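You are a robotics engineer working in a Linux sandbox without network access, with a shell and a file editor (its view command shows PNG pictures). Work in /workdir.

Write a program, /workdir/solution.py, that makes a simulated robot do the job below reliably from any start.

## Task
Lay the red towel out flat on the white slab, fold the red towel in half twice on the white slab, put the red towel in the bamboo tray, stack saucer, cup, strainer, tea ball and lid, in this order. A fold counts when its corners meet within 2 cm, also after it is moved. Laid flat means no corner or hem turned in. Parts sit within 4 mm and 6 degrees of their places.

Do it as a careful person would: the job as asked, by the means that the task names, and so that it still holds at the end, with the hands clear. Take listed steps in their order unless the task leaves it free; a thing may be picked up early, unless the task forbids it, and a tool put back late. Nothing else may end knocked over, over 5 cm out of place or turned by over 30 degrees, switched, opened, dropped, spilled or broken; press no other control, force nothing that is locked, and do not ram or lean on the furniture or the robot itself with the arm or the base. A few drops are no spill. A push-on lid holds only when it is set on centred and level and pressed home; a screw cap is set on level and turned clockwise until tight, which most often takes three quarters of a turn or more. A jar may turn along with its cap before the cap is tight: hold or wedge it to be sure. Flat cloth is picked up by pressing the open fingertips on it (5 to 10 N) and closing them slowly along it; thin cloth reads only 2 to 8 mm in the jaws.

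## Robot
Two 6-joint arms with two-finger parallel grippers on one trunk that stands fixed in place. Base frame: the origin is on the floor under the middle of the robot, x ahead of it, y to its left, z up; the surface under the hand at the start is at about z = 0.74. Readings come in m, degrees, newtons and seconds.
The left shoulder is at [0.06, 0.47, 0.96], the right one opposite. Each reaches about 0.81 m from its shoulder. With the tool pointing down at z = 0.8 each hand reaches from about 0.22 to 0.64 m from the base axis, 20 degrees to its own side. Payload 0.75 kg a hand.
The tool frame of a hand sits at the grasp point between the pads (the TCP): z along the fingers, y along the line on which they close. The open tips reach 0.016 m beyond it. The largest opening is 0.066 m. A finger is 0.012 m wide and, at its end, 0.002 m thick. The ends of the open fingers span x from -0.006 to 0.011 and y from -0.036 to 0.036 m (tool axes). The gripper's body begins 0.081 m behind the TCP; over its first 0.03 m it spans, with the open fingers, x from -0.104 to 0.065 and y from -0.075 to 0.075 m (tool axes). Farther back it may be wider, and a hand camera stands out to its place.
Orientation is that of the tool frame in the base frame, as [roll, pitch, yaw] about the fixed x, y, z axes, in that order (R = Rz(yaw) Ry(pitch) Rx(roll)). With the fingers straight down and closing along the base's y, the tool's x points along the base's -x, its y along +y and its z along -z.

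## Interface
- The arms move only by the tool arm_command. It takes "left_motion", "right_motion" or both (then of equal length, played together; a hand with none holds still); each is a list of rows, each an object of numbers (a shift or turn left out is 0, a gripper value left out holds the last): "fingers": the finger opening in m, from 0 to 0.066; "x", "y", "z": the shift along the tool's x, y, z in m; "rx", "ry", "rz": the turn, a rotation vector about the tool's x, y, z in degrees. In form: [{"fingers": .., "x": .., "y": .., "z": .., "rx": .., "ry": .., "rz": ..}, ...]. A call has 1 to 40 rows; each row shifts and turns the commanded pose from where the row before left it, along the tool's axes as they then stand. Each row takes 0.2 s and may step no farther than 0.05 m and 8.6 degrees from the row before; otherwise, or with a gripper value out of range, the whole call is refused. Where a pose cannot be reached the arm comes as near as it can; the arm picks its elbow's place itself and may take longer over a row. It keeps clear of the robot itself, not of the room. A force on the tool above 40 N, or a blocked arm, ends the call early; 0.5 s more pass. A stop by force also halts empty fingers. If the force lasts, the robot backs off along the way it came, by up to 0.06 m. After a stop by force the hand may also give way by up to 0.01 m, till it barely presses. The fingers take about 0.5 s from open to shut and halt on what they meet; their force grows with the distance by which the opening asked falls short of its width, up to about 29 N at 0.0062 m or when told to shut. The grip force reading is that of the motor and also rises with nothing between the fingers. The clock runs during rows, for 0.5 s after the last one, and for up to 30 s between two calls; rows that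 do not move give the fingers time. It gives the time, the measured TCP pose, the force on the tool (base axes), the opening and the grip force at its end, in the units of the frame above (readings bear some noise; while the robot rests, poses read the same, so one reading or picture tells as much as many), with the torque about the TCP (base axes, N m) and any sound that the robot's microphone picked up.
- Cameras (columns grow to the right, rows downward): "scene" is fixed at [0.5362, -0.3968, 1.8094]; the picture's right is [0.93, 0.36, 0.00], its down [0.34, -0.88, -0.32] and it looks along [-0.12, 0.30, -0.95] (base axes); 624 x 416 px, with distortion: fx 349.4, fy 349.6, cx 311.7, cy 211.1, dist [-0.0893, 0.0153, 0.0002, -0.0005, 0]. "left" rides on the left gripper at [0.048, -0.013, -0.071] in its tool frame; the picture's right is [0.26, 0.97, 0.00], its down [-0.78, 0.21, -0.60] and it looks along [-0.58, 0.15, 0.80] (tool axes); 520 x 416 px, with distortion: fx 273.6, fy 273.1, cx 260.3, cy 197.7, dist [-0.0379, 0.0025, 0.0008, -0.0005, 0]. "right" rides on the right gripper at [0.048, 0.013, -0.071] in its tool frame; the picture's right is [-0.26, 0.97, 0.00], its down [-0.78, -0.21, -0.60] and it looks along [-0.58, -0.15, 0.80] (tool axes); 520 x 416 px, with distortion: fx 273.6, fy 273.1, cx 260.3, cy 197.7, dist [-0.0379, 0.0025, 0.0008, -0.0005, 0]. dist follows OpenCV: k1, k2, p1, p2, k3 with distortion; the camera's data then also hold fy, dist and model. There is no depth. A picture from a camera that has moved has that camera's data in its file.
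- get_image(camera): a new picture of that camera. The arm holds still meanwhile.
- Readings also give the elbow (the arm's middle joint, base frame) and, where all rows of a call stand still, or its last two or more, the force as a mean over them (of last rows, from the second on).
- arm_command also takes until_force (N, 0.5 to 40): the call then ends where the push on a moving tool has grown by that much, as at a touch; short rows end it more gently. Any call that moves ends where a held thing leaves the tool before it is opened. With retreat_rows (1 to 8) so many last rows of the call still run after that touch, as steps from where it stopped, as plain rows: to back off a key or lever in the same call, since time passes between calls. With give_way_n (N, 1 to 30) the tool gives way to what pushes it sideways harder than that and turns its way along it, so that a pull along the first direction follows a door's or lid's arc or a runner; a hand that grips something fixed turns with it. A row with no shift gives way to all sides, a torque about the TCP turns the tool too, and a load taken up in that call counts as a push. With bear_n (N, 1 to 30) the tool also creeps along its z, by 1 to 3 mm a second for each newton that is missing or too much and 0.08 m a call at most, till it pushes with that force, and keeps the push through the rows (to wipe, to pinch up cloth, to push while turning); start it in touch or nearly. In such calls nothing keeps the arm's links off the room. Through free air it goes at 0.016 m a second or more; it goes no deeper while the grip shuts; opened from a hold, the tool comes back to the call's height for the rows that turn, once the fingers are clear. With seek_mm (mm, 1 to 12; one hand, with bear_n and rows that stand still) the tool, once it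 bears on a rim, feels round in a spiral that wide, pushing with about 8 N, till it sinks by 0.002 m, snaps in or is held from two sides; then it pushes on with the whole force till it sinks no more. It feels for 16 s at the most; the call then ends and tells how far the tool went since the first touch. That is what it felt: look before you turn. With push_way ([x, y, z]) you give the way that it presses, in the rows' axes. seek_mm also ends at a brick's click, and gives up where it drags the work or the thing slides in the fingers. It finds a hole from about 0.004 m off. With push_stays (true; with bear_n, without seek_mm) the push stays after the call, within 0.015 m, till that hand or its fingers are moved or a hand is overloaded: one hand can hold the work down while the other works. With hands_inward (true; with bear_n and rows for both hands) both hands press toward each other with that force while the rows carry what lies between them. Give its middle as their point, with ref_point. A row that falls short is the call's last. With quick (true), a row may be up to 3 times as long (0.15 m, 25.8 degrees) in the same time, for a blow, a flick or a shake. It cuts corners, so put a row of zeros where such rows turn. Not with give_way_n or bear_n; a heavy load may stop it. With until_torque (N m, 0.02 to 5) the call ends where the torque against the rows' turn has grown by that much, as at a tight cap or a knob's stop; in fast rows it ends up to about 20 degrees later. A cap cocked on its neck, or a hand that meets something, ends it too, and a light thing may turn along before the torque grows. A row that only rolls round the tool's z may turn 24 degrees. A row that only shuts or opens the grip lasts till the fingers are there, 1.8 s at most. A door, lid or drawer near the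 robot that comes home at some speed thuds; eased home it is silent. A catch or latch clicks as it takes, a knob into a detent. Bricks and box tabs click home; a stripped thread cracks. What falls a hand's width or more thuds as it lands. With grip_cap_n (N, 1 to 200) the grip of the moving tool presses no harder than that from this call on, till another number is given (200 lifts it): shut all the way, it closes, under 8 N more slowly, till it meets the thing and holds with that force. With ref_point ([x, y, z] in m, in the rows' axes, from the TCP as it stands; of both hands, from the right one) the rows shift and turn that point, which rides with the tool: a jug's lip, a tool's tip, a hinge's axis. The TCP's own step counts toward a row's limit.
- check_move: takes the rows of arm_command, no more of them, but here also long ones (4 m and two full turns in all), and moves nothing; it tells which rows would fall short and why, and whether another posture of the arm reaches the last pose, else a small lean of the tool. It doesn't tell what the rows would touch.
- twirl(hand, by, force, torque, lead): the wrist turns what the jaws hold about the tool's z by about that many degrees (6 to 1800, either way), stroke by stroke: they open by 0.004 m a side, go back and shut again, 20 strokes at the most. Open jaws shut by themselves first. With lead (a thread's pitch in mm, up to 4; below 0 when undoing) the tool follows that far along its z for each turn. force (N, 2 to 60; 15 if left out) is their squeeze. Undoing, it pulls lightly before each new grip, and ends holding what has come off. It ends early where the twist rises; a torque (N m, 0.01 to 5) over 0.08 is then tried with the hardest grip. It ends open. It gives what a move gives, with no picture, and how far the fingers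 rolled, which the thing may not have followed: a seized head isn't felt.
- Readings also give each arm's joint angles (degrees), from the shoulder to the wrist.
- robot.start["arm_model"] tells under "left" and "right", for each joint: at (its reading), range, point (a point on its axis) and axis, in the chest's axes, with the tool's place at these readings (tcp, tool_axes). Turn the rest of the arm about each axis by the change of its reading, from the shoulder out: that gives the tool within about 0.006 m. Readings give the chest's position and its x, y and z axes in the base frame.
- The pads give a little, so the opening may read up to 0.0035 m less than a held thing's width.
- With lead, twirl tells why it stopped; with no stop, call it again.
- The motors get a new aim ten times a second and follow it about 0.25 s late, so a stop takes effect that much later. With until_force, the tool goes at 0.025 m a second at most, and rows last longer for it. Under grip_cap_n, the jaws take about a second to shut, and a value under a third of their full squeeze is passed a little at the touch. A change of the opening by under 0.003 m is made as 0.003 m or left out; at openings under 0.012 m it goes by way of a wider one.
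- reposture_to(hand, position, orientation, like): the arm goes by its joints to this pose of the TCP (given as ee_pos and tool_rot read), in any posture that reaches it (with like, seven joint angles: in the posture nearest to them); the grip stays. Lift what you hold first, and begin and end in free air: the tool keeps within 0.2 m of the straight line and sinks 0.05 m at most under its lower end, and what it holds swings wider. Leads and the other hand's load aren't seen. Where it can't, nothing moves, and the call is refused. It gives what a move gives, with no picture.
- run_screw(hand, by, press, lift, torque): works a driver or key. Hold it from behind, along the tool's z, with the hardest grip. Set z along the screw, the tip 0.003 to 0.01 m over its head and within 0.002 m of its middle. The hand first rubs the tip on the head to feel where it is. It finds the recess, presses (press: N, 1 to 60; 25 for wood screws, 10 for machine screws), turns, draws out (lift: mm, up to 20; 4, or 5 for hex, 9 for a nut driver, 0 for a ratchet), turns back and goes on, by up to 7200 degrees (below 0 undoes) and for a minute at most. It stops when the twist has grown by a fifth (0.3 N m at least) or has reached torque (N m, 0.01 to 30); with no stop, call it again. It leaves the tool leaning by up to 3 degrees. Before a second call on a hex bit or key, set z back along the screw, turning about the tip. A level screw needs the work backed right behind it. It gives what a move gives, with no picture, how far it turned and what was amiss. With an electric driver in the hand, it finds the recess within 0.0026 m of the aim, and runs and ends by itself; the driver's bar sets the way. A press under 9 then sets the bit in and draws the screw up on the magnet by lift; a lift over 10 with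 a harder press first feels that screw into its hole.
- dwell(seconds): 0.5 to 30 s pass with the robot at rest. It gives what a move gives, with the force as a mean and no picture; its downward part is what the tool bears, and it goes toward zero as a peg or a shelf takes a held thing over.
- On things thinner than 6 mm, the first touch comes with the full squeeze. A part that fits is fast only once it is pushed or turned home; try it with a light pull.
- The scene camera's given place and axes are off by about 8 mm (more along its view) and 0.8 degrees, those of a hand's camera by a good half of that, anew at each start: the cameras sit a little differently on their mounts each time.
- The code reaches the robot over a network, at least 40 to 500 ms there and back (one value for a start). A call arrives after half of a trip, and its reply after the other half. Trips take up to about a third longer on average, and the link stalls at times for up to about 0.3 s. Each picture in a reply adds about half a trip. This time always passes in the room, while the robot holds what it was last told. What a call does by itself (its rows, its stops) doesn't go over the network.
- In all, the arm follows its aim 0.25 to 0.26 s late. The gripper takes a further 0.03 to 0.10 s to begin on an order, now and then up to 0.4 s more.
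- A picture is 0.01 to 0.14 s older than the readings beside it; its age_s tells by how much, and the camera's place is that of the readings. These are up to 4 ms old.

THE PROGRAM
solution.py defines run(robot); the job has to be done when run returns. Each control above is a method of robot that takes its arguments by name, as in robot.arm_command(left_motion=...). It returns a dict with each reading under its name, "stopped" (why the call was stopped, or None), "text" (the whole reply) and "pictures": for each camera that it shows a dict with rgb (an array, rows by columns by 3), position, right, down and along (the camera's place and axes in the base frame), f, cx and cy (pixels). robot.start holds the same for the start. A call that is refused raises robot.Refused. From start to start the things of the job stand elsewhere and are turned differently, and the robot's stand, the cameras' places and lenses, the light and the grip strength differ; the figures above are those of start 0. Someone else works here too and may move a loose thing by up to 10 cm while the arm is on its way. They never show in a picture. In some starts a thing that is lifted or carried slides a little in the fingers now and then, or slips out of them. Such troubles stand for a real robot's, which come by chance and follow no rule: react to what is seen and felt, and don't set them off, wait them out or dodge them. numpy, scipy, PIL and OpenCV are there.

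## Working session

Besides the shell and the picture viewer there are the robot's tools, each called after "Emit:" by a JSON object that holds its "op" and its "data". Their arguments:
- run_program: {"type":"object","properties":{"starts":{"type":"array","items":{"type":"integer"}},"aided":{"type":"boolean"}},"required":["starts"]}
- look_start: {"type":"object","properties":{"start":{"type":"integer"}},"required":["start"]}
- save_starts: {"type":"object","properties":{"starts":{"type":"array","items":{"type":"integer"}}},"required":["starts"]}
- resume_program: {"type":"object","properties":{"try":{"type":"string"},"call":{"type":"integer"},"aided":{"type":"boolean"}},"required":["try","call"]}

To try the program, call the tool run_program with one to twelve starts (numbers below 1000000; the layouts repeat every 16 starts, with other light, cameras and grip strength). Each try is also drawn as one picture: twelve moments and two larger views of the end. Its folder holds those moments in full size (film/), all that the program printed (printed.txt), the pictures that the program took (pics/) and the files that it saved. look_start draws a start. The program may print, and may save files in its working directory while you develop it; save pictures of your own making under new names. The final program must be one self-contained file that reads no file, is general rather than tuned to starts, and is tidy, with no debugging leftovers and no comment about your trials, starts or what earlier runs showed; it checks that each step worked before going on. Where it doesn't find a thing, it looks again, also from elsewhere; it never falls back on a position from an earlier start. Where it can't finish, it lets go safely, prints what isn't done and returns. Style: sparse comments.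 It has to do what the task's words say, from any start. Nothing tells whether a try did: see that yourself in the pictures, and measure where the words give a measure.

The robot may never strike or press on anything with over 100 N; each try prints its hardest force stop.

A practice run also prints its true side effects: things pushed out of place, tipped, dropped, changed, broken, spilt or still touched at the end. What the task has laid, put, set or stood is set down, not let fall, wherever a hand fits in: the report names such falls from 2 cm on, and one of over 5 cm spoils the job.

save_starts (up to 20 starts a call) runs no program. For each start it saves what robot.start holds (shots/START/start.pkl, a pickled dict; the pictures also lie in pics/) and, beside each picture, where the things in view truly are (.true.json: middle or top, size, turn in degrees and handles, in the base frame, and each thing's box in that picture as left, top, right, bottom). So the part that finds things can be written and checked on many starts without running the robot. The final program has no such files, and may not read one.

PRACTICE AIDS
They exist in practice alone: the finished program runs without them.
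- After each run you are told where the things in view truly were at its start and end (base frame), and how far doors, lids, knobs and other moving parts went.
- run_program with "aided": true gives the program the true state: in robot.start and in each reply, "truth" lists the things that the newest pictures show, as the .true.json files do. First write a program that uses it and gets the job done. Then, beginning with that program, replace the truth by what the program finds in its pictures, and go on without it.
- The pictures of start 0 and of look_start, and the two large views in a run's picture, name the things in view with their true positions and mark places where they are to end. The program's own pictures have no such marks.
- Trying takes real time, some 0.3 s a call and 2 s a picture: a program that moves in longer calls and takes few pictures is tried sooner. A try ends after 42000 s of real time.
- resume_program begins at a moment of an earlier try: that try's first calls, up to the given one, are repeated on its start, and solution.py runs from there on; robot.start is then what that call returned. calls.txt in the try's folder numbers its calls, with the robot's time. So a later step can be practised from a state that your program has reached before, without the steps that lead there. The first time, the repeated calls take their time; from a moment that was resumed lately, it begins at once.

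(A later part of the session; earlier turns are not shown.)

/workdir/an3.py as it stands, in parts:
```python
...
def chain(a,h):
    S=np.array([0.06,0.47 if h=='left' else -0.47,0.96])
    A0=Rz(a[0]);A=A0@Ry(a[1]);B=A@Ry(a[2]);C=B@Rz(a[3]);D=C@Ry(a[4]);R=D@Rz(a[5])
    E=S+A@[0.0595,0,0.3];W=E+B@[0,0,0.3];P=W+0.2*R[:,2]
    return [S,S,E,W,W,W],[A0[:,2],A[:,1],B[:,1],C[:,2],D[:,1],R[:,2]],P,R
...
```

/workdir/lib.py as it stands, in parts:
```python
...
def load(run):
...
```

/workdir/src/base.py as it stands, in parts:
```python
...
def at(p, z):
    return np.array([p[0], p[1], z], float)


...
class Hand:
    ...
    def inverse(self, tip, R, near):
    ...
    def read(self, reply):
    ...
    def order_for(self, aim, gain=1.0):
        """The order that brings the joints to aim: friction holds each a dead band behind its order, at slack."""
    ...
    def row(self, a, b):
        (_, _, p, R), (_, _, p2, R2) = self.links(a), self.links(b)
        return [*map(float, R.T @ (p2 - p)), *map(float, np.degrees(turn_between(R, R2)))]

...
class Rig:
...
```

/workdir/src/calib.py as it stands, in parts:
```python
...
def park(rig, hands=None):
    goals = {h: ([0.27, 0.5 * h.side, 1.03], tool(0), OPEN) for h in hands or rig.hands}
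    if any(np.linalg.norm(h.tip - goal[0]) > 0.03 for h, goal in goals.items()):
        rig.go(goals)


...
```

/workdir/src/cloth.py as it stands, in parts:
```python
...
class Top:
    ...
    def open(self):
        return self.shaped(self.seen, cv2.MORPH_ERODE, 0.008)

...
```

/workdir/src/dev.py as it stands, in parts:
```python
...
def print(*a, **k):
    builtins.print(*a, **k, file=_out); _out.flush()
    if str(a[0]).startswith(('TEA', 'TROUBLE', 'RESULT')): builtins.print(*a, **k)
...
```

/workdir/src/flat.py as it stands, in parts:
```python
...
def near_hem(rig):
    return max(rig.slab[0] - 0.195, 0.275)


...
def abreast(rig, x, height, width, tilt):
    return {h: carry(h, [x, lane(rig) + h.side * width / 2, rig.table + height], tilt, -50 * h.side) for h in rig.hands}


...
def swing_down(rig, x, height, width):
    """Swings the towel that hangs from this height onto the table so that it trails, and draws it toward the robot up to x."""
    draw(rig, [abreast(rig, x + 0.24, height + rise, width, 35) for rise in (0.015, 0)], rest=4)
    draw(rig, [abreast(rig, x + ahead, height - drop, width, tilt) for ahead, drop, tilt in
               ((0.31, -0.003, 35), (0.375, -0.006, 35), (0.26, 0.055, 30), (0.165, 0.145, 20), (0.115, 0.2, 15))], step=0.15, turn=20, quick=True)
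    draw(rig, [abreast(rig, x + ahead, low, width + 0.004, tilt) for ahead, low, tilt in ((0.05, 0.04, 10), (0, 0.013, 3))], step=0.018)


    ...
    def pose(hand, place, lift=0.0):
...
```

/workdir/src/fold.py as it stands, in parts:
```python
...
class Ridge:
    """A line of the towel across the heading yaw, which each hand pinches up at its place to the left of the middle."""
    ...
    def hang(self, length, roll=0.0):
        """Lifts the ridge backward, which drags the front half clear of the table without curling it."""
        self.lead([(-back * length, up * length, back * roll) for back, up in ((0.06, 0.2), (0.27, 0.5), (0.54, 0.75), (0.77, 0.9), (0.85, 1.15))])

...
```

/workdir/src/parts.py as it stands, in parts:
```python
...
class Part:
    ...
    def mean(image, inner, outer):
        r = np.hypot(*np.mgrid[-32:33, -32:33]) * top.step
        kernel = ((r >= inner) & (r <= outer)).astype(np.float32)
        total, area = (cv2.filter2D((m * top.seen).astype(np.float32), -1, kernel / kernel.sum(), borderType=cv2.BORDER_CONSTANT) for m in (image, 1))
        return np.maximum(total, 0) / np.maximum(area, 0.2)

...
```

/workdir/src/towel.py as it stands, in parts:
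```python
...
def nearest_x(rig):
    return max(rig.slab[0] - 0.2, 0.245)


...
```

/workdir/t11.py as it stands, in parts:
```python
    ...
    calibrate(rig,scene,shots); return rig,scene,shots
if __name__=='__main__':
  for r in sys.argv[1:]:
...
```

Emit:
{"op": "run_program", "data": {"starts": [16], "aided": true}}

```text
start 16: the program crashed; ended at 59 s after 49 calls; force stops 0; side effects: none; picture: runs/159_start16/film.png
truly, at the start (base frame, m): red towel middle [0.526, 0.111, 0.76], its own corners [[0.582, 0.207, 0.742], [0.473, 0.121, 0.741], [0.503, -0.007, 0.741], [0.597, 0.148, 0.744]], 25% lying open; white slab top [0.448, -0.02, 0.74], turned -90.0 degrees; towel tray top [0.464, -0.36, 0.746], turned -104.0 degrees; green saucer middle [0.318, 0.258, 0.757], turned -25.0 degrees; green tea cup middle [0.421, 0.372, 0.783], turned -90.0 degrees; tea strainer middle [0.634, 0.316, 0.761], turned 72.0 degrees; pressed tea ball middle [0.535, 0.277, 0.762], turned -91.0 degrees; green cup lid middle [0.309, 0.372, 0.766], turned 86.0 degrees; tea board middle [0.423, 0.325, 0.747], turned -90.0 degrees; bamboo tray middle [0.464, -0.36, 0.751], turned -104.0 degrees
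truly, at the end (base frame, m): red towel middle [0.526, 0.111, 0.76], its own corners [[0.582, 0.207, 0.742], [0.473, 0.121, 0.741], [0.503, -0.007, 0.741], [0.597, 0.148, 0.744]], 25% lying open; white slab top [0.448, -0.02, 0.74], turned -90.0 degrees; towel tray top [0.464, -0.36, 0.746], turned -104.0 degrees; green saucer middle [0.318, 0.258, 0.757], turned -25.0 degrees; green tea cup middle [0.421, 0.372, 0.783], turned -90.0 degrees; tea strainer middle [0.634, 0.316, 0.761], turned 72.0 degrees; pressed tea ball middle [0.535, 0.277, 0.762], turned -91.0 degrees; green cup lid middle [0.309, 0.372, 0.766], turned 86.0 degrees; tea board middle [0.423, 0.325, 0.747], turned -90.0 degrees; bamboo tray middle [0.464, -0.36, 0.751], turned -104.0 degrees
RESULT [0.1, 0, 0, 0, 0, 0] len 1 [0.8, 0.9, 1.8]
RESULT [8, 0, 0, 0, 0, 0] len 57 [0.9, 0.8, 1.9]
RESULT [14, 0, 0, 0, 0, 0] len 100 [0.8, 0.8, 1.9]
RESULT [20, 0, 0, 0, 0, 0] len 143 [0.9, 0.9, 1.8]
RESULT [0, 8, 0, 0, 0, 0] len 58 [0.8, 0.9, 1.8]
RESULT [0, 14, 0, 0, 0, 0] len 101 [0.9, 0.8, 1.9]
RESULT [0, 20, 0, 0, 0, 0] len 144 [0.8, 0.9, 1.8]
RESULT [0, 0, -8, 0, 0, 0] len 53 [0.8, 0.9, 1.8]
RESULT [0, 0, -14, 0, 0, 0] len 92 [0.9, 0.8, 1.9]
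RESULT [0, 0, -20, 0, 20, 0] len 104 [0.8, 0.8, 1.9]
RESULT [0, 15, -30, 0, 15, 0] len 79 [0.9, 0.9, 2.2]
RESULT [0, 0, 0, 15, 0, 0] len 52 [0.9, 0.8, 1.9]
RESULT [0, 0, 0, 25, 0, 0] len 86 [0.8, 1.0, 1.8]
RESULT [0, 0, 0, 0, -15, 0] len 52 [0.9, 0.9, 1.8]
RESULT [0, 0, 0, 0, -25, 0] len 87 [0.9, 0.9, 1.9]
RESULT [0, 0, 0, 0, 0, 25] len 0 [0.8, 0.8, 1.9]
dict_keys(['at', 'range', 'point', 'axis', 'slides', 'tcp', 'tool_axes']) dict_keys(['stopped', 'text', 'clock', 'left_ee_pos', 'left_tool_rot', 'left_ft_force', 'left_wrist_torque', 'left_finger_gap', 'left_grip_force', 'left_joint angles', 'left_elbow', 'right_ee_pos', 'right_tool_rot', 'right_ft_force', 'right_wrist_torque', 'right_finger_gap', 'right_grip_force', 'right_joint angles', 'right_elbow', "left joints allow a turn about the tool's z of", 'chest position', 'chest axes', 'truth', 'pictures'])
Traceback (most recent call last):
  File "solution.py", line 777, in run
    finally: save(start=robot.start, start0=rig.start0, state=keep(rig))
                                                              ~~~~^^^^^
  File "solution.py", line 757, in keep
    return dict(border=rig.border, table=rig.table, slab=rig.slab, slab_yaw=rig.slab_yaw, scene=rig.scene, hands={h.name: (h.offset, h.shift, h.mount, h.fingers) for h in rig.hands},
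                                                                                                                                                       ^^^^^^^^^
AttributeError: 'Hand' object has no attribute 'fingers'
```

```bash
cd /workdir && cat > sw.py <<'E'
import pickle,types
exec('\n'.join('' if l.endswith('#D') and not l.startswith('V =') else l for n in 'base cam calib cloth towel flat tray fold'.split() for l in open(f'src/{n}.py').read().split('\n')))
np.set_printoptions(precision=1, suppress=True, linewidth=200)
start=pickle.load(open('shots/0/start.pkl','rb'))
def send(self,tracks,free=True,gain=1,**o):
    for steps in zip(*tracks.values()):
        s=''
        for h,(q,g) in zip(tracks,steps):
            b=h.order; a=h.order_for(q); h.q=q; h.gap=0.003; r=np.array(h.row(b,a))
            s+='%s tip %s tilt %2.0f len %3.0f turn %2.0f dq %-30s| '%(h.name[0],(h.tip*1e3).round().astype(int),np.degrees(np.arccos(min(1,-h.pose[1][2,2]))),np.linalg.norm(r[:3])*1e3,np.linalg.norm(r[3:]),np.degrees(a-b).round().astype(int))
        if o.get('quick'): print(s)
    return True
Rig.send=send
for y in (-0.035,0.01,-0.09):
    rig=Rig(types.SimpleNamespace(start=start)); rig.slab=np.array([0.448,y+0.02,0.74]); rig.border=y+0.26; park(rig); print('fold 1',y)
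    r=Ridge(rig,[0.41,y],180,{h:-0.174*h.side for h in rig.hands}); r.hang(0.125); r.lay([0.355,y],180.0,0.125,(0,0,0,ROLL))
print('fold 2')
r=Ridge(rig,[0.43,-0.085],-140,{h:-0.046*h.side for h in rig.hands},34); r.hang(0.178,28); r.lay([0.33,-0.01],-175,0.178,(36,24,12,0))
print('lay out'); rig.slab[1]=0; rig.border=0.24; swing_down(rig,0.30,0.297,0.32)
E
python3 sw.py
```

```text
fold 1 -0.035
l tip [565 139 896] tilt  8 len  62 turn  9 dq [  4   7 -15   0  -1   4]     | r tip [ 565 -209  896] tilt  0 len  63 turn  0 dq [ -3  15 -29   0  14  -3]     | 
l tip [600 139 896] tilt 14 len  35 turn  6 dq [ 2  4 -7  1 -3  2]           | r tip [ 600 -209  896] tilt  6 len  35 turn  6 dq [-2  4 -8  0 -3 -2]           | 
l tip [480 139 823] tilt  0 len 136 turn 13 dq [ -7 -15  39  -1 -11  -7]     | r tip [ 480 -209  823] tilt  0 len 137 turn  5 dq [  6 -20  50   0 -25   6]     | 
l tip [415 139 780] tilt  0 len  78 turn  0 dq [ -5  -5  20   0 -14  -5]     | r tip [ 415 -209  780] tilt  0 len  78 turn  0 dq [  4  -4  18   0 -13   4]     | 
fold 1 0.01
l tip [565 184 896] tilt  2 len  62 turn  2 dq [  3  14 -27   0  11   4]     | r tip [ 565 -164  896] tilt  4 len  62 turn  4 dq [ -4  12 -25   0   8  -4]     | 
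l tip [600 184 896] tilt 10 len  33 turn  8 dq [ 2  0  1  1 -9  2]           | r tip [ 600 -164  896] tilt 12 len  34 turn  8 dq [-2  0  2 -1 -9 -2]           | 
l tip [480 184 823] tilt  0 len 133 turn  9 dq [ -7 -16  41  -1 -16  -7]     | r tip [ 480 -164  823] tilt  0 len 132 turn 11 dq [  7 -14  38   1 -13   7]     | 
l tip [415 184 780] tilt  0 len  78 turn  0 dq [ -5  -5  18   0 -14  -5]     | r tip [ 415 -164  780] tilt  0 len  78 turn  0 dq [  5  -5  19   0 -14   5]     | 
fold 1 -0.09
l tip [565  84 896] tilt 16 len  62 turn 11 dq [  4   2  -2   1 -12   4]     | r tip [ 565 -264  896] tilt  0 len  63 turn  0 dq [ -3  13 -24   0  11  -3]     | 
l tip [600  84 896] tilt 22 len  33 turn  6 dq [ 2  4 -6  0 -4  2]           | r tip [ 600 -264  896] tilt  0 len  35 turn  0 dq [ -1  12 -23   0  11  -1]     | 
l tip [540  84 860] tilt 11 len  66 turn 11 dq [-4 -6 14  1  3 -4]           | r tip [ 540 -264  859] tilt  0 len  67 turn  1 dq [  3 -18  39   0 -22   3]     | 
l tip [480  84 823] tilt  0 len  69 turn 11 dq [-4  0  7 -1  5 -3]           | r tip [ 480 -264  823] tilt  0 len  70 turn  0 dq [  3  -7  21   0 -14   3]     | 
l tip [415  84 780] tilt  0 len  77 turn  0 dq [ -5  -8  24   0 -16  -5]     | r tip [ 415 -264  780] tilt  0 len  78 turn  0 dq [  4  -4  17   0 -13   4]     | 
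fold 2
l tip [588  59 949] tilt 47 len  60 turn 13 dq [ 2  5 -6  6 -8  3]           | r tip [596 -33 949] tilt 48 len  62 turn 13 dq [-2  6 -9 -2 -8 -6]           | 
l tip [623  62 949] tilt 47 len  33 turn  1 dq [  2   6 -11  -2   6   3]     | r tip [631 -30 949] tilt 48 len  34 turn  1 dq [ -2   9 -17  -2   8   3]     | 
l tip [503  51 876] tilt 40 len 134 turn 11 dq [ -7 -11  29  -8 -11  -2]     | r tip [511 -40 876] tilt 41 len 134 turn 11 dq [  5 -16  39  12 -14  -6]     | 
l tip [439  46 833] tilt 35 len  77 turn 12 dq [ -3   0   7 -12   2   4]     | r tip [447 -46 833] tilt 36 len  76 turn 12 dq [ 2 -1  9  7  3  0]           | 
lay out
l tip [ 610  140 1040] tilt 35 len  71 turn  0 dq [  4  17 -30  -1  13   1]     | r tip [ 610 -180 1040] tilt 35 len  71 turn  0 dq [ -3  16 -26   0  11  -1]     | 
l tip [ 675  140 1043] tilt 49 len  64 turn 14 dq [  5   8  -8 -10 -11   8]     | r tip [ 675 -180 1043] tilt 45 len  64 turn 10 dq [ -4  12 -17   7  -2  -4]     | 
l tip [560 140 982] tilt 30 len 126 turn 19 dq [ -8 -18  34  13  -1  -9]     | r tip [ 560 -180  982] tilt 30 len 127 turn 15 dq [  7 -21  41 -10  -8   5]     | 
l tip [465 140 892] tilt 20 len 129 turn 10 dq [ -8  -6  24   6 -10  -8]     | r tip [ 465 -180  892] tilt 20 len 129 turn 10 dq [  7  -6  24  -6 -10   8]     | 
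l tip [415 140 837] tilt 15 len  84 turn  6 dq [-5  2  9  3 -6 -6]           | r tip [ 415 -180  837] tilt 15 len  83 turn  6 dq [ 5  2 10 -3 -6  6]           | 
```

```bash
cd /workdir; cat > chain.py <<'E'
import numpy as np
def sim(paths,N,l,n=60,seed=0,trace=False):
    """paths: (P,K,2) knots (ahead, rise over the hang length) every 0.2 s. Gives share without tuck for each curl class."""
    rg=np.random.default_rng(seed); P=len(paths); paths=np.repeat(np.array(paths,float),n,0); B=len(paths); T=lambda a:np.tile(a,P)
    k=T(rg.uniform(2,9,n))*9.81*l; drag=T(rg.uniform(0.5,6,n)); mu=T(rg.uniform(0.2,0.6,n)); tau=T(rg.uniform(0.025,0.075,n)); visc=T(rg.uniform(0.001,0.004,n))*k
    curl=np.radians(T(np.linspace(25,100,n))); two=T(np.arange(n)%3)/2
    thp=np.zeros((N-1,B)); thp[-1]=curl*(1-0.7*two); thp[-2]=curl*0.5*two
    ang=np.r_[np.zeros((1,B)),np.cumsum(thp,0)]
    h=paths[:,0,0]+1j*(paths[:,0,1]+N*l); h1=h.copy()
    z=h+np.r_[np.zeros((1,B)),np.cumsum(-1j*l*np.exp(1j*ang),0)]; v=0*z; dt=0.002; old=thp.copy(); tr=[]
    K=paths.shape[1]
    for i in range(-150,int((K-1)*0.2/dt)+150):
        t=np.clip(i*dt/0.2,0,K-1.001); j=int(t); c=paths[:,j]+(t-j)*(paths[:,j+1]-paths[:,j])
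        h1+=(c[:,0]+1j*(c[:,1]+N*l)-h1)*dt/tau; h+=(h1-h)*dt/tau
        d=np.diff(z,axis=0); u=d/abs(d); th=np.angle(u[1:]/u[:-1]); th=old+(th-old+np.pi)%(2*np.pi)-np.pi
        thp=np.clip(thp,th-0.6,th+0.6); M=k*(th-thp)+visc*(th-old)/dt+3*k*(th-np.clip(th,-2.9,2.9)); old=th
        f=np.zeros_like(z); a=-M/l*1j*u[1:]; b=-M/l*1j*u[:-1]; f[2:]+=a; f[:-2]+=b; f[1:-1]-=a+b
        v+=(f-9.81j-(drag if i>0 else 25)*v)*dt; p=z+v*dt; push=np.zeros(z.shape)
        for _ in range(4):
            for s in (0,1):
                p[0]=h; d=p[s+1::2]-p[s:-1:2]; e=d*(1-l/abs(d))*0.5; p[s+1::2]-=e; p[s:-1:2]+=e
            up=np.maximum(-p.imag,0); push+=up; p+=1j*up
        p-=np.clip((p-z).real,-mu*push,mu*push); p[0]=h
        v=(p-z)/dt; z=p
        if trace and i%25==0: tr.append(z.copy())
    u=np.diff(z,axis=0)[-3:]; ok=((u.real/abs(u))<-0.3).all(0).reshape(P,n)
    return (ok,np.array(tr)) if trace else ok
def pad(p,end,K=8):
    p=list(p)
    while len(p)<K: p.append((p[-1][0]+0.025,max(p[-1][1]-0.015,end)))
    return p
if __name__=='__main__':
    C={'now':[(-.025,.028),(-.07,.031),(-.11,.031),(-.09,.013),(-.03,-.024),(.03,-.064),(.07,-.087)],
       'meant':[(-.025,.028),(-.085,.031),(-.12,.031),(0,-.042),(.065,-.085)],
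       'no windup':[(-.12,.02),(0.01,-.04),(.11,-.095)],
       'no windup flat':[(-.12,.012),(0.02,-.025),(.13,-.095)],
       'one':[(-.02,.02),(-.12,.02),(0.01,-.04),(.11,-.095)],
       'one flat':[(-.02,.02),(-.12,.01),(0.02,-.025),(.13,-.095)],
       'one big':[(.02,.02),(-.12,.015),(0.01,-.045),(.11,-.095)],
       'two':[(.05,.02),(-.02,.02),(-.12,.015),(0.01,-.045),(.11,-.095)],
       'two b':[(.02,.02),(-.07,.02),(-.12,.015),(0.01,-.045),(.11,-.095)],
       'two c':[(-.025,.02),(-.085,.02),(-.12,.015),(0.01,-.045),(.11,-.095)],
       'two flat':[(.02,.02),(-.07,.02),(-.12,.01),(0.02,-.025),(.13,-.095)],
       'slow':[(-.05+0.02*i,.01-0.015*i) for i in range(8)]}
    for N,l in ((7,0.0169),(11,0.01625)):
        ok=sim([pad(p,-N*l+0.015,10) for p in C.values()],N,l,150)
        for c,o in zip(C,ok): print(N,'%-16s'%c,o.reshape(5,-1).mean(1).round(2))
E
time python3 chain.py
```

```text
7 now              [1.   0.93 0.93 0.83 0.93]
7 meant            [1.   1.   1.   1.   0.97]
7 no windup        [1.   1.   1.   1.   0.97]
7 no windup flat   [1. 1. 1. 1. 1.]
7 one              [1. 1. 1. 1. 1.]
7 one flat         [1. 1. 1. 1. 1.]
7 one big          [1. 1. 1. 1. 1.]
7 two              [1. 1. 1. 1. 1.]
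7 two b            [1. 1. 1. 1. 1.]
7 two c            [1. 1. 1. 1. 1.]
7 two flat         [1.   1.   1.   1.   0.93]
7 slow             [1.   0.97 0.8  0.87 0.37]
11 now              [1.   1.   0.97 0.9  1.  ]
11 meant            [1. 1. 1. 1. 1.]
11 no windup        [1. 1. 1. 1. 1.]
11 no windup flat   [1. 1. 1. 1. 1.]
11 one              [1. 1. 1. 1. 1.]
11 one flat         [1. 1. 1. 1. 1.]
11 one big          [1. 1. 1. 1. 1.]
11 two              [1. 1. 1. 1. 1.]
11 two b            [1. 1. 1. 1. 1.]
11 two c            [1. 1. 1. 1. 1.]
11 two flat         [1. 1. 1. 1. 1.]
11 slow             [0.9  0.8  0.77 0.6  0.3 ]
real	0m3.117s
user	0m3.073s
sys	0m0.144s
```

```bash
cd /workdir && sed -i 's/rg.uniform(2,9,n)/rg.uniform(3,12,n)/; s/rg.uniform(0.2,0.6,n)/rg.uniform(0.08,0.35,n)/' chain.py && python3 - <<'E'
s=open('chain.py').read()
s=s.replace("    K=paths.shape[1]\n","    K=paths.shape[1]; global FIRST; FIRST=np.full((B,3),np.nan)\n").replace("        v=(p-z)/dt; z=p\n","        new=np.isnan(FIRST[:,0])&(push.sum(0)>0); FIRST[new]=np.c_[-np.degrees(np.angle(u[-1]*1j)-thp[-2:].sum(0)),v[-1].real*100,v[-1].imag*100][new]\n        v=(p-z)/dt; z=p\n")
s=s.replace("for c,o in zip(C,ok): print(N,'%-16s'%c,o.reshape(5,-1).mean(1).round(2))","for c,o,f in zip(C,ok,FIRST.reshape(len(C),-1,3)): print(N,'%-16s'%c,o.reshape(5,-1).mean(1).round(2),'angle',np.percentile(f[:,0],[10,50,90]).round(),'vx',np.percentile(f[:,1],[10,50,90]).round(),'vz',np.median(f[:,2]).round())")
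open('chain.py','w').write(s)
E
python3 chain.py
```

```text
7 now              [0.97 0.83 0.67 0.7  0.77] angle [22. 31. 42.] vx [28. 37. 47.] vz -20.0
7 meant            [1.  1.  1.  1.  0.9] angle [57. 68. 81.] vx [57. 70. 91.] vz -54.0
7 no windup        [1. 1. 1. 1. 1.] angle [52. 63. 77.] vx [49. 60. 71.] vz -29.0
7 no windup flat   [1. 1. 1. 1. 1.] angle [50. 57. 69.] vx [64. 74. 87.] vz -38.0
7 one              [1. 1. 1. 1. 1.] angle [62. 71. 84.] vx [53. 66. 82.] vz -47.0
7 one flat         [1. 1. 1. 1. 1.] angle [68. 74. 85.] vx [64. 75. 94.] vz -60.0
7 one big          [1. 1. 1. 1. 1.] angle [-0. 35. 91.] vx [-113.  -83.   82.] vz -55.0
7 two              [1. 1. 1. 1. 1.] angle [66. 74. 92.] vx [63. 76. 96.] vz -59.0
7 two b            [1.   1.   1.   1.   0.93] angle [61. 71. 85.] vx [ 66.  81. 104.] vz -57.0
7 two c            [1.   1.   1.   1.   0.93] angle [59. 69. 83.] vx [60. 75. 94.] vz -47.0
7 two flat         [1.  1.  1.  1.  0.9] angle [56. 63. 77.] vx [ 75.  89. 117.] vz -59.0
7 slow             [0.83 0.57 0.47 0.63 0.3 ] angle [16. 23. 33.] vx [ 8. 13. 17.] vz -8.0
11 now              [1.   0.9  0.73 0.73 0.77] angle [26. 33. 44.] vx [24. 35. 57.] vz -22.0
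11 meant            [1. 1. 1. 1. 1.] angle [65. 75. 89.] vx [46. 65. 96.] vz -48.0
11 no windup        [1. 1. 1. 1. 1.] angle [52. 65. 82.] vx [26. 45. 65.] vz -18.0
11 no windup flat   [1.   1.   1.   1.   0.93] angle [55. 64. 77.] vx [59. 67. 81.] vz -40.0
11 one              [1. 1. 1. 1. 1.] angle [-2. 36. 97.] vx [-93. -62.  80.] vz -44.0
11 one flat         [1. 1. 1. 1. 1.] angle [59. 76. 97.] vx [60. 78. 98.] vz -63.0
11 one big          [1. 1. 1. 1. 1.] angle [-20.   3.  42.] vx [-148. -102.  -71.] vz -71.0
11 two              [1. 1. 1. 1. 1.] angle [ 11.  80. 101.] vx [-74.  75. 103.] vz -63.0
11 two b            [1. 1. 1. 1. 1.] angle [70. 80. 96.] vx [ 61.  79. 110.] vz -60.0
11 two c            [1. 1. 1. 1. 1.] angle [66. 75. 90.] vx [ 52.  71. 100.] vz -47.0
11 two flat         [1. 1. 1. 1. 1.] angle [66. 77. 94.] vx [ 73.  89. 117.] vz -73.0
11 slow             [0.53 0.53 0.3  0.5  0.23] angle [15. 23. 35.] vx [ 1.  6. 14.] vz -8.0
```

```bash
cd /workdir && cat > t4.py <<'E'
import chain,numpy as np
from chain import *
def go(N,l,C):
    P=[np.cumsum([(0,c[0])]+[(a/1e3,-b/1e3) for a,b in c[1:]],0).tolist() for c in C]
    ok=sim([pad(p,-N*l+0.015,14) for p in P],N,l,100)
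    for c,o,f in zip(C,ok,chain.FIRST.reshape(len(C),-1,3)): print(N,'%-50s'%(c,),o.reshape(5,-1).mean(1).round(2),'angle',np.percentile(f[:,0],[10,50,90]).round(),'vx',np.percentile(f[:,1],[10,50,90]).round(),'vz',np.median(f[:,2]).round())
go(7,.0169,[(r,a,b) for r in (.012,.025,.04) for a,b in (((125,60),(90,50)),((110,65),(90,45)),((100,50),(90,55)))])
go(11,.01625,[(r,a,b) for r in (.012,.025,.04) for a,b in (((125,60),(100,75)),((110,70),(90,65)),((100,50),(90,75)))])
go(15,.0169,[(r,a,b,(50,50)) for r in (.015,.045) for a,b in (((125,60),(105,90)),((110,70),(100,95)),((100,50),(100,85)))]+[(.045,(-60,0),(-60,0),(50,30),(65,35),(90,85),(50,55))])
go(13,.0169,[(r,a,b,(50,40)) for r in (.015,.045) for a,b in (((125,60),(105,85)),((110,70),(100,95)))]+[(.01,)+((15,13),)*5+((16,11),)*8])
E
python3 t4.py
```

```text
7 (0.012, (125, 60), (90, 50))                       [1.   1.   1.   1.   0.95] angle [36. 57. 73.] vx [ 0. 23. 52.] vz -10.0
7 (0.012, (110, 65), (90, 45))                       [1.   1.   1.   1.   0.95] angle [18. 33. 48.] vx [-13.  -6.   9.] vz -19.0
7 (0.012, (100, 50), (90, 55))                       [1.   1.   1.   1.   0.95] angle [30. 43. 60.] vx [-5.  5. 29.] vz -13.0
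7 (0.025, (125, 60), (90, 50))                       [1.   1.   1.   1.   0.95] angle [48. 61. 72.] vx [53. 63. 74.] vz -34.0
7 (0.025, (110, 65), (90, 45))                       [1.   1.   1.   1.   0.95] angle [44. 60. 71.] vx [33. 44. 53.] vz -25.0
7 (0.025, (100, 50), (90, 55))                       [1.   1.   1.   0.95 0.9 ] angle [40. 52. 63.] vx [43. 51. 60.] vz -28.0
7 (0.04, (125, 60), (90, 50))                        [1.   1.   0.95 0.85 0.9 ] angle [43. 55. 64.] vx [67. 78. 90.] vz -44.0
7 (0.04, (110, 65), (90, 45))                        [1.  1.  1.  0.9 0.9] angle [42. 55. 65.] vx [56. 66. 75.] vz -37.0
7 (0.04, (100, 50), (90, 55))                        [1.   1.   0.8  0.85 0.8 ] angle [36. 45. 55.] vx [55. 66. 78.] vz -35.0
11 (0.012, (125, 60), (100, 75))                      [1. 1. 1. 1. 1.] angle [ 9. 23. 43.] vx [-13.  -7.  -1.] vz -16.0
11 (0.012, (110, 70), (90, 65))                       [1.   1.   1.   1.   0.85] angle [ 7. 16. 27.] vx [-8. -4. -1.] vz -20.0
11 (0.012, (100, 50), (90, 75))                       [1.   1.   1.   1.   0.95] angle [10. 23. 40.] vx [-10.  -6.   1.] vz -16.0
11 (0.025, (125, 60), (100, 75))                      [1.   1.   1.   1.   0.95] angle [51. 64. 76.] vx [33. 46. 60.] vz -25.0
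11 (0.025, (110, 70), (90, 65))                       [1.   1.   1.   1.   0.95] angle [21. 34. 49.] vx [-13.  -6.   9.] vz -22.0
11 (0.025, (100, 50), (90, 75))                       [1.   1.   1.   1.   0.95] angle [41. 53. 65.] vx [21. 31. 41.] vz -21.0
11 (0.04, (125, 60), (100, 75))                       [1.   1.   1.   1.   0.95] angle [51. 63. 73.] vx [55. 65. 76.] vz -45.0
11 (0.04, (110, 70), (90, 65))                        [1.   1.   1.   1.   0.95] angle [47. 60. 72.] vx [33. 44. 55.] vz -28.0
11 (0.04, (100, 50), (90, 75))                        [1.   1.   1.   0.95 0.9 ] angle [42. 54. 63.] vx [43. 52. 63.] vz -38.0
15 (0.015, (125, 60), (105, 90), (50, 50))            [1. 1. 1. 1. 1.] angle [ 7. 17. 29.] vx [-9. -3.  0.] vz -15.0
15 (0.015, (110, 70), (100, 95), (50, 50))            [0.75 0.85 0.85 0.95 0.95] angle [ 8. 15. 23.] vx [-4. -1.  0.] vz -21.0
15 (0.015, (100, 50), (100, 85), (50, 50))            [0.95 1.   0.95 0.9  0.9 ] angle [ 7. 17. 29.] vx [-8. -3. -0.] vz -16.0
15 (0.045, (125, 60), (105, 90), (50, 50))            [1.   1.   1.   1.   0.95] angle [51. 63. 74.] vx [38. 50. 64.] vz -38.0
15 (0.045, (110, 70), (100, 95), (50, 50))            [1.   1.   1.   1.   0.95] angle [34. 47. 61.] vx [-3.  6. 21.] vz -25.0
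15 (0.045, (100, 50), (100, 85), (50, 50))            [1.   1.   1.   1.   0.95] angle [43. 53. 63.] vx [28. 38. 52.] vz -33.0
15 (0.045, (-60, 0), (-60, 0), (50, 30), (65, 35), (90, 85), (50, 55)) [1.  1.  0.9 0.8 0.8] angle [33. 39. 47.] vx [37. 56. 88.] vz -37.0
13 (0.015, (125, 60), (105, 85), (50, 40))            [1. 1. 1. 1. 1.] angle [ 8. 20. 39.] vx [-12.  -6.  -1.] vz -16.0
13 (0.015, (110, 70), (100, 95), (50, 40))            [0.85 1.   1.   0.95 0.95] angle [ 6. 15. 24.] vx [-7. -2. -0.] vz -20.0
13 (0.045, (125, 60), (105, 85), (50, 40))            [1.   1.   1.   1.   0.95] angle [51. 63. 73.] vx [48. 60. 72.] vz -44.0
13 (0.045, (110, 70), (100, 95), (50, 40))            [1.   1.   1.   1.   0.95] angle [44. 56. 69.] vx [17. 28. 40.] vz -27.0
13 (0.01, (15, 13), (15, 13), (15, 13), (15, 13), (15, 13), (16, 11), (16, 11), (16, 11), (16, 11), (16, 11), (16, 11), (16, 11), (16, 11)) [0.25 0.3  0.2  0.25 0.3 ] angle [12. 21. 31.] vx [ 0.  5. 12.] vz -8.0
```

```bash
cd /workdir && cat > t5.py <<'E'
exec(open('sw.py').read().split('def send')[0])
import itertools
def mk(sx,y):
    rig=Rig(types.SimpleNamespace(start=start)); rig.slab=np.array([sx,y+0.02,0.74]); rig.border=y+0.26; return rig
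def rate(cases,knots,rolls):
    Q={}
    for c,f in enumerate(cases):
        for k,kn in enumerate(knots):
            for r in rolls[k]:
                try: Q[c,k,r]={h:h.inverse(p,R,np.array([0,0,1,0,1.0,0])) for h,(p,R) in f(*kn,r).items()}
                except Trouble: pass
    out=[]
    for rs in itertools.product(*rolls):
        try: w=[[(np.degrees(np.abs(Q[c,k+1,rs[k+1]][h]-q).max()),np.linalg.norm(h.row(q,Q[c,k+1,rs[k+1]][h])[3:])) for c in range(len(cases)) for h,q in Q[c,k,rs[k]].items()] for k in range(len(knots)-1)]
        except KeyError: continue
        w=np.array(w); out.append((max(w[0].max(),w.max()-3)+0.03*w[:,:,1].mean(1).sum(),rs,w.max(1).round().tolist(),w.mean(1)[:,0].round().tolist()))
    for o in sorted(out)[:4]: print('  ',o[1:])
lanes=[(0.448,-0.04),(0.448,0.02),(0.448,-0.08),(0.498,-0.09),(0.498,0.02)]
for x0 in (0.235,0.2):
    print('fold1',x0)
    rate([Ridge(r,[0.355,y],180,{h:-0.174*h.side for h in r.hands}).poses for sx,y in lanes for r in [mk(sx,y)]],[(-x0,.148),(.12-x0,.09),(.21-x0,.04)],[range(10,56,5),range(-10,41,5),range(-10,41,5)])
print('fold2')
def r2(r,y):
    R=Ridge(r,[0.43,-0.085],-140,{h:-0.046*h.side for h in r.hands},35); R.middle,R.yaw=at([0.33,y],0.74),-175; return R.poses
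rate([r2(mk(0.448,0),y) for y in (-0.01,-0.03)],[(-.295,.222),(-.175,.164),(-.08,.09)],[range(20,56,4),range(0,41,4),range(-8,31,4)])
print('layout')
rate([lambda a,z,t,r=mk(*l):abreast(r,near_hem(r)+0.025+a,z,0.32,t) for l in lanes],[(.345,.3),(.225,.242),(.125,.155)],[range(35,76,5),range(15,56,5),range(0,41,5)])
print('diag')
rate([lambda a,z,t,r=mk(*l):abreast(r,nearest_x(r)+a,z,0.42,t) for l in lanes],[(.345,.27),(.225,.212),(.125,.13)],[range(35,76,5),range(15,56,5),range(0,41,5)])
E
python3 t5.py
```

```text
fold1 0.235
   ((55, 40, 30), [[18.0, 15.0], [10.0, 10.0]], [17.0, 10.0])
   ((50, 35, 25), [[19.0, 15.0], [11.0, 10.0]], [17.0, 10.0])
   ((45, 30, 25), [[20.0, 15.0], [21.0, 5.0]], [18.0, 15.0])
   ((45, 30, 20), [[20.0, 15.0], [11.0, 10.0]], [18.0, 11.0])
fold1 0.2
   ((45, 30, 20), [[17.0, 15.0], [10.0, 10.0]], [16.0, 10.0])
   ((40, 25, 20), [[18.0, 15.0], [17.0, 5.0]], [16.0, 14.0])
   ((55, 40, 30), [[18.0, 15.0], [9.0, 10.0]], [16.0, 9.0])
   ((50, 35, 25), [[18.0, 15.0], [10.0, 10.0]], [16.0, 9.0])
fold2
   ((52, 32, 28), [[23.0, 20.0], [18.0, 11.0]], [22.0, 16.0])
   ((52, 32, 24), [[23.0, 20.0], [15.0, 12.0]], [22.0, 13.0])
   ((52, 32, 20), [[23.0, 20.0], [18.0, 15.0]], [22.0, 14.0])
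   ((52, 32, 16), [[23.0, 20.0], [22.0, 16.0]], [22.0, 17.0])
layout
   ((60, 40, 40), [[28.0, 20.0], [31.0, 4.0]], [25.0, 28.0])
   ((60, 40, 35), [[28.0, 20.0], [27.0, 5.0]], [25.0, 26.0])
   ((60, 40, 30), [[28.0, 20.0], [23.0, 10.0]], [25.0, 21.0])
   ((55, 30, 20), [[28.0, 27.0], [27.0, 10.0]], [24.0, 23.0])
diag
   ((45, 25, 20), [[24.0, 20.0], [27.0, 5.0]], [21.0, 24.0])
   ((45, 25, 15), [[24.0, 20.0], [23.0, 10.0]], [21.0, 20.0])
   ((45, 25, 10), [[24.0, 20.0], [19.0, 15.0]], [21.0, 15.0])
   ((45, 25, 5), [[24.0, 20.0], [19.0, 20.0]], [21.0, 15.0])
```

```bash
cd /workdir && cat hz.py | head -20; S=1.5 C=4 python3 hz.py 158_start14:raised 158_start15:raised 158_start22:raised 158_start18:raised 158_start17:raised 158_start20:raised
```

```text
import pickle,sys,os,cv2
from mont import mont
# hz.py run:tag,tag : zoomed right-hand pictures round the fingertips
ims=[];lab=[];S=float(os.environ.get('S',2.2))
for a in sys.argv[1:]:
    r,ks=a.split(':');D=pickle.load(open(f'runs/{r}/log.pkl','rb'))
    for i,d in enumerate(D['pics']):
        if d['tag'] in ks.split(',') and d['cam'] in os.environ.get('CAM','right'):
            im=cv2.imdecode(d['pic']['rgb'],1)[::-1,::-1,::-1][190:340,150:370]
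            ims.append(cv2.resize(im,None,fx=S,fy=S,interpolation=cv2.INTER_CUBIC));lab.append('%s #%d %s'%(r[:3]+r[9:].join('s '),i,d['tag']))
mont(ims,'v/m.png',int(os.environ.get('C',3)),1,labels=lab)
```

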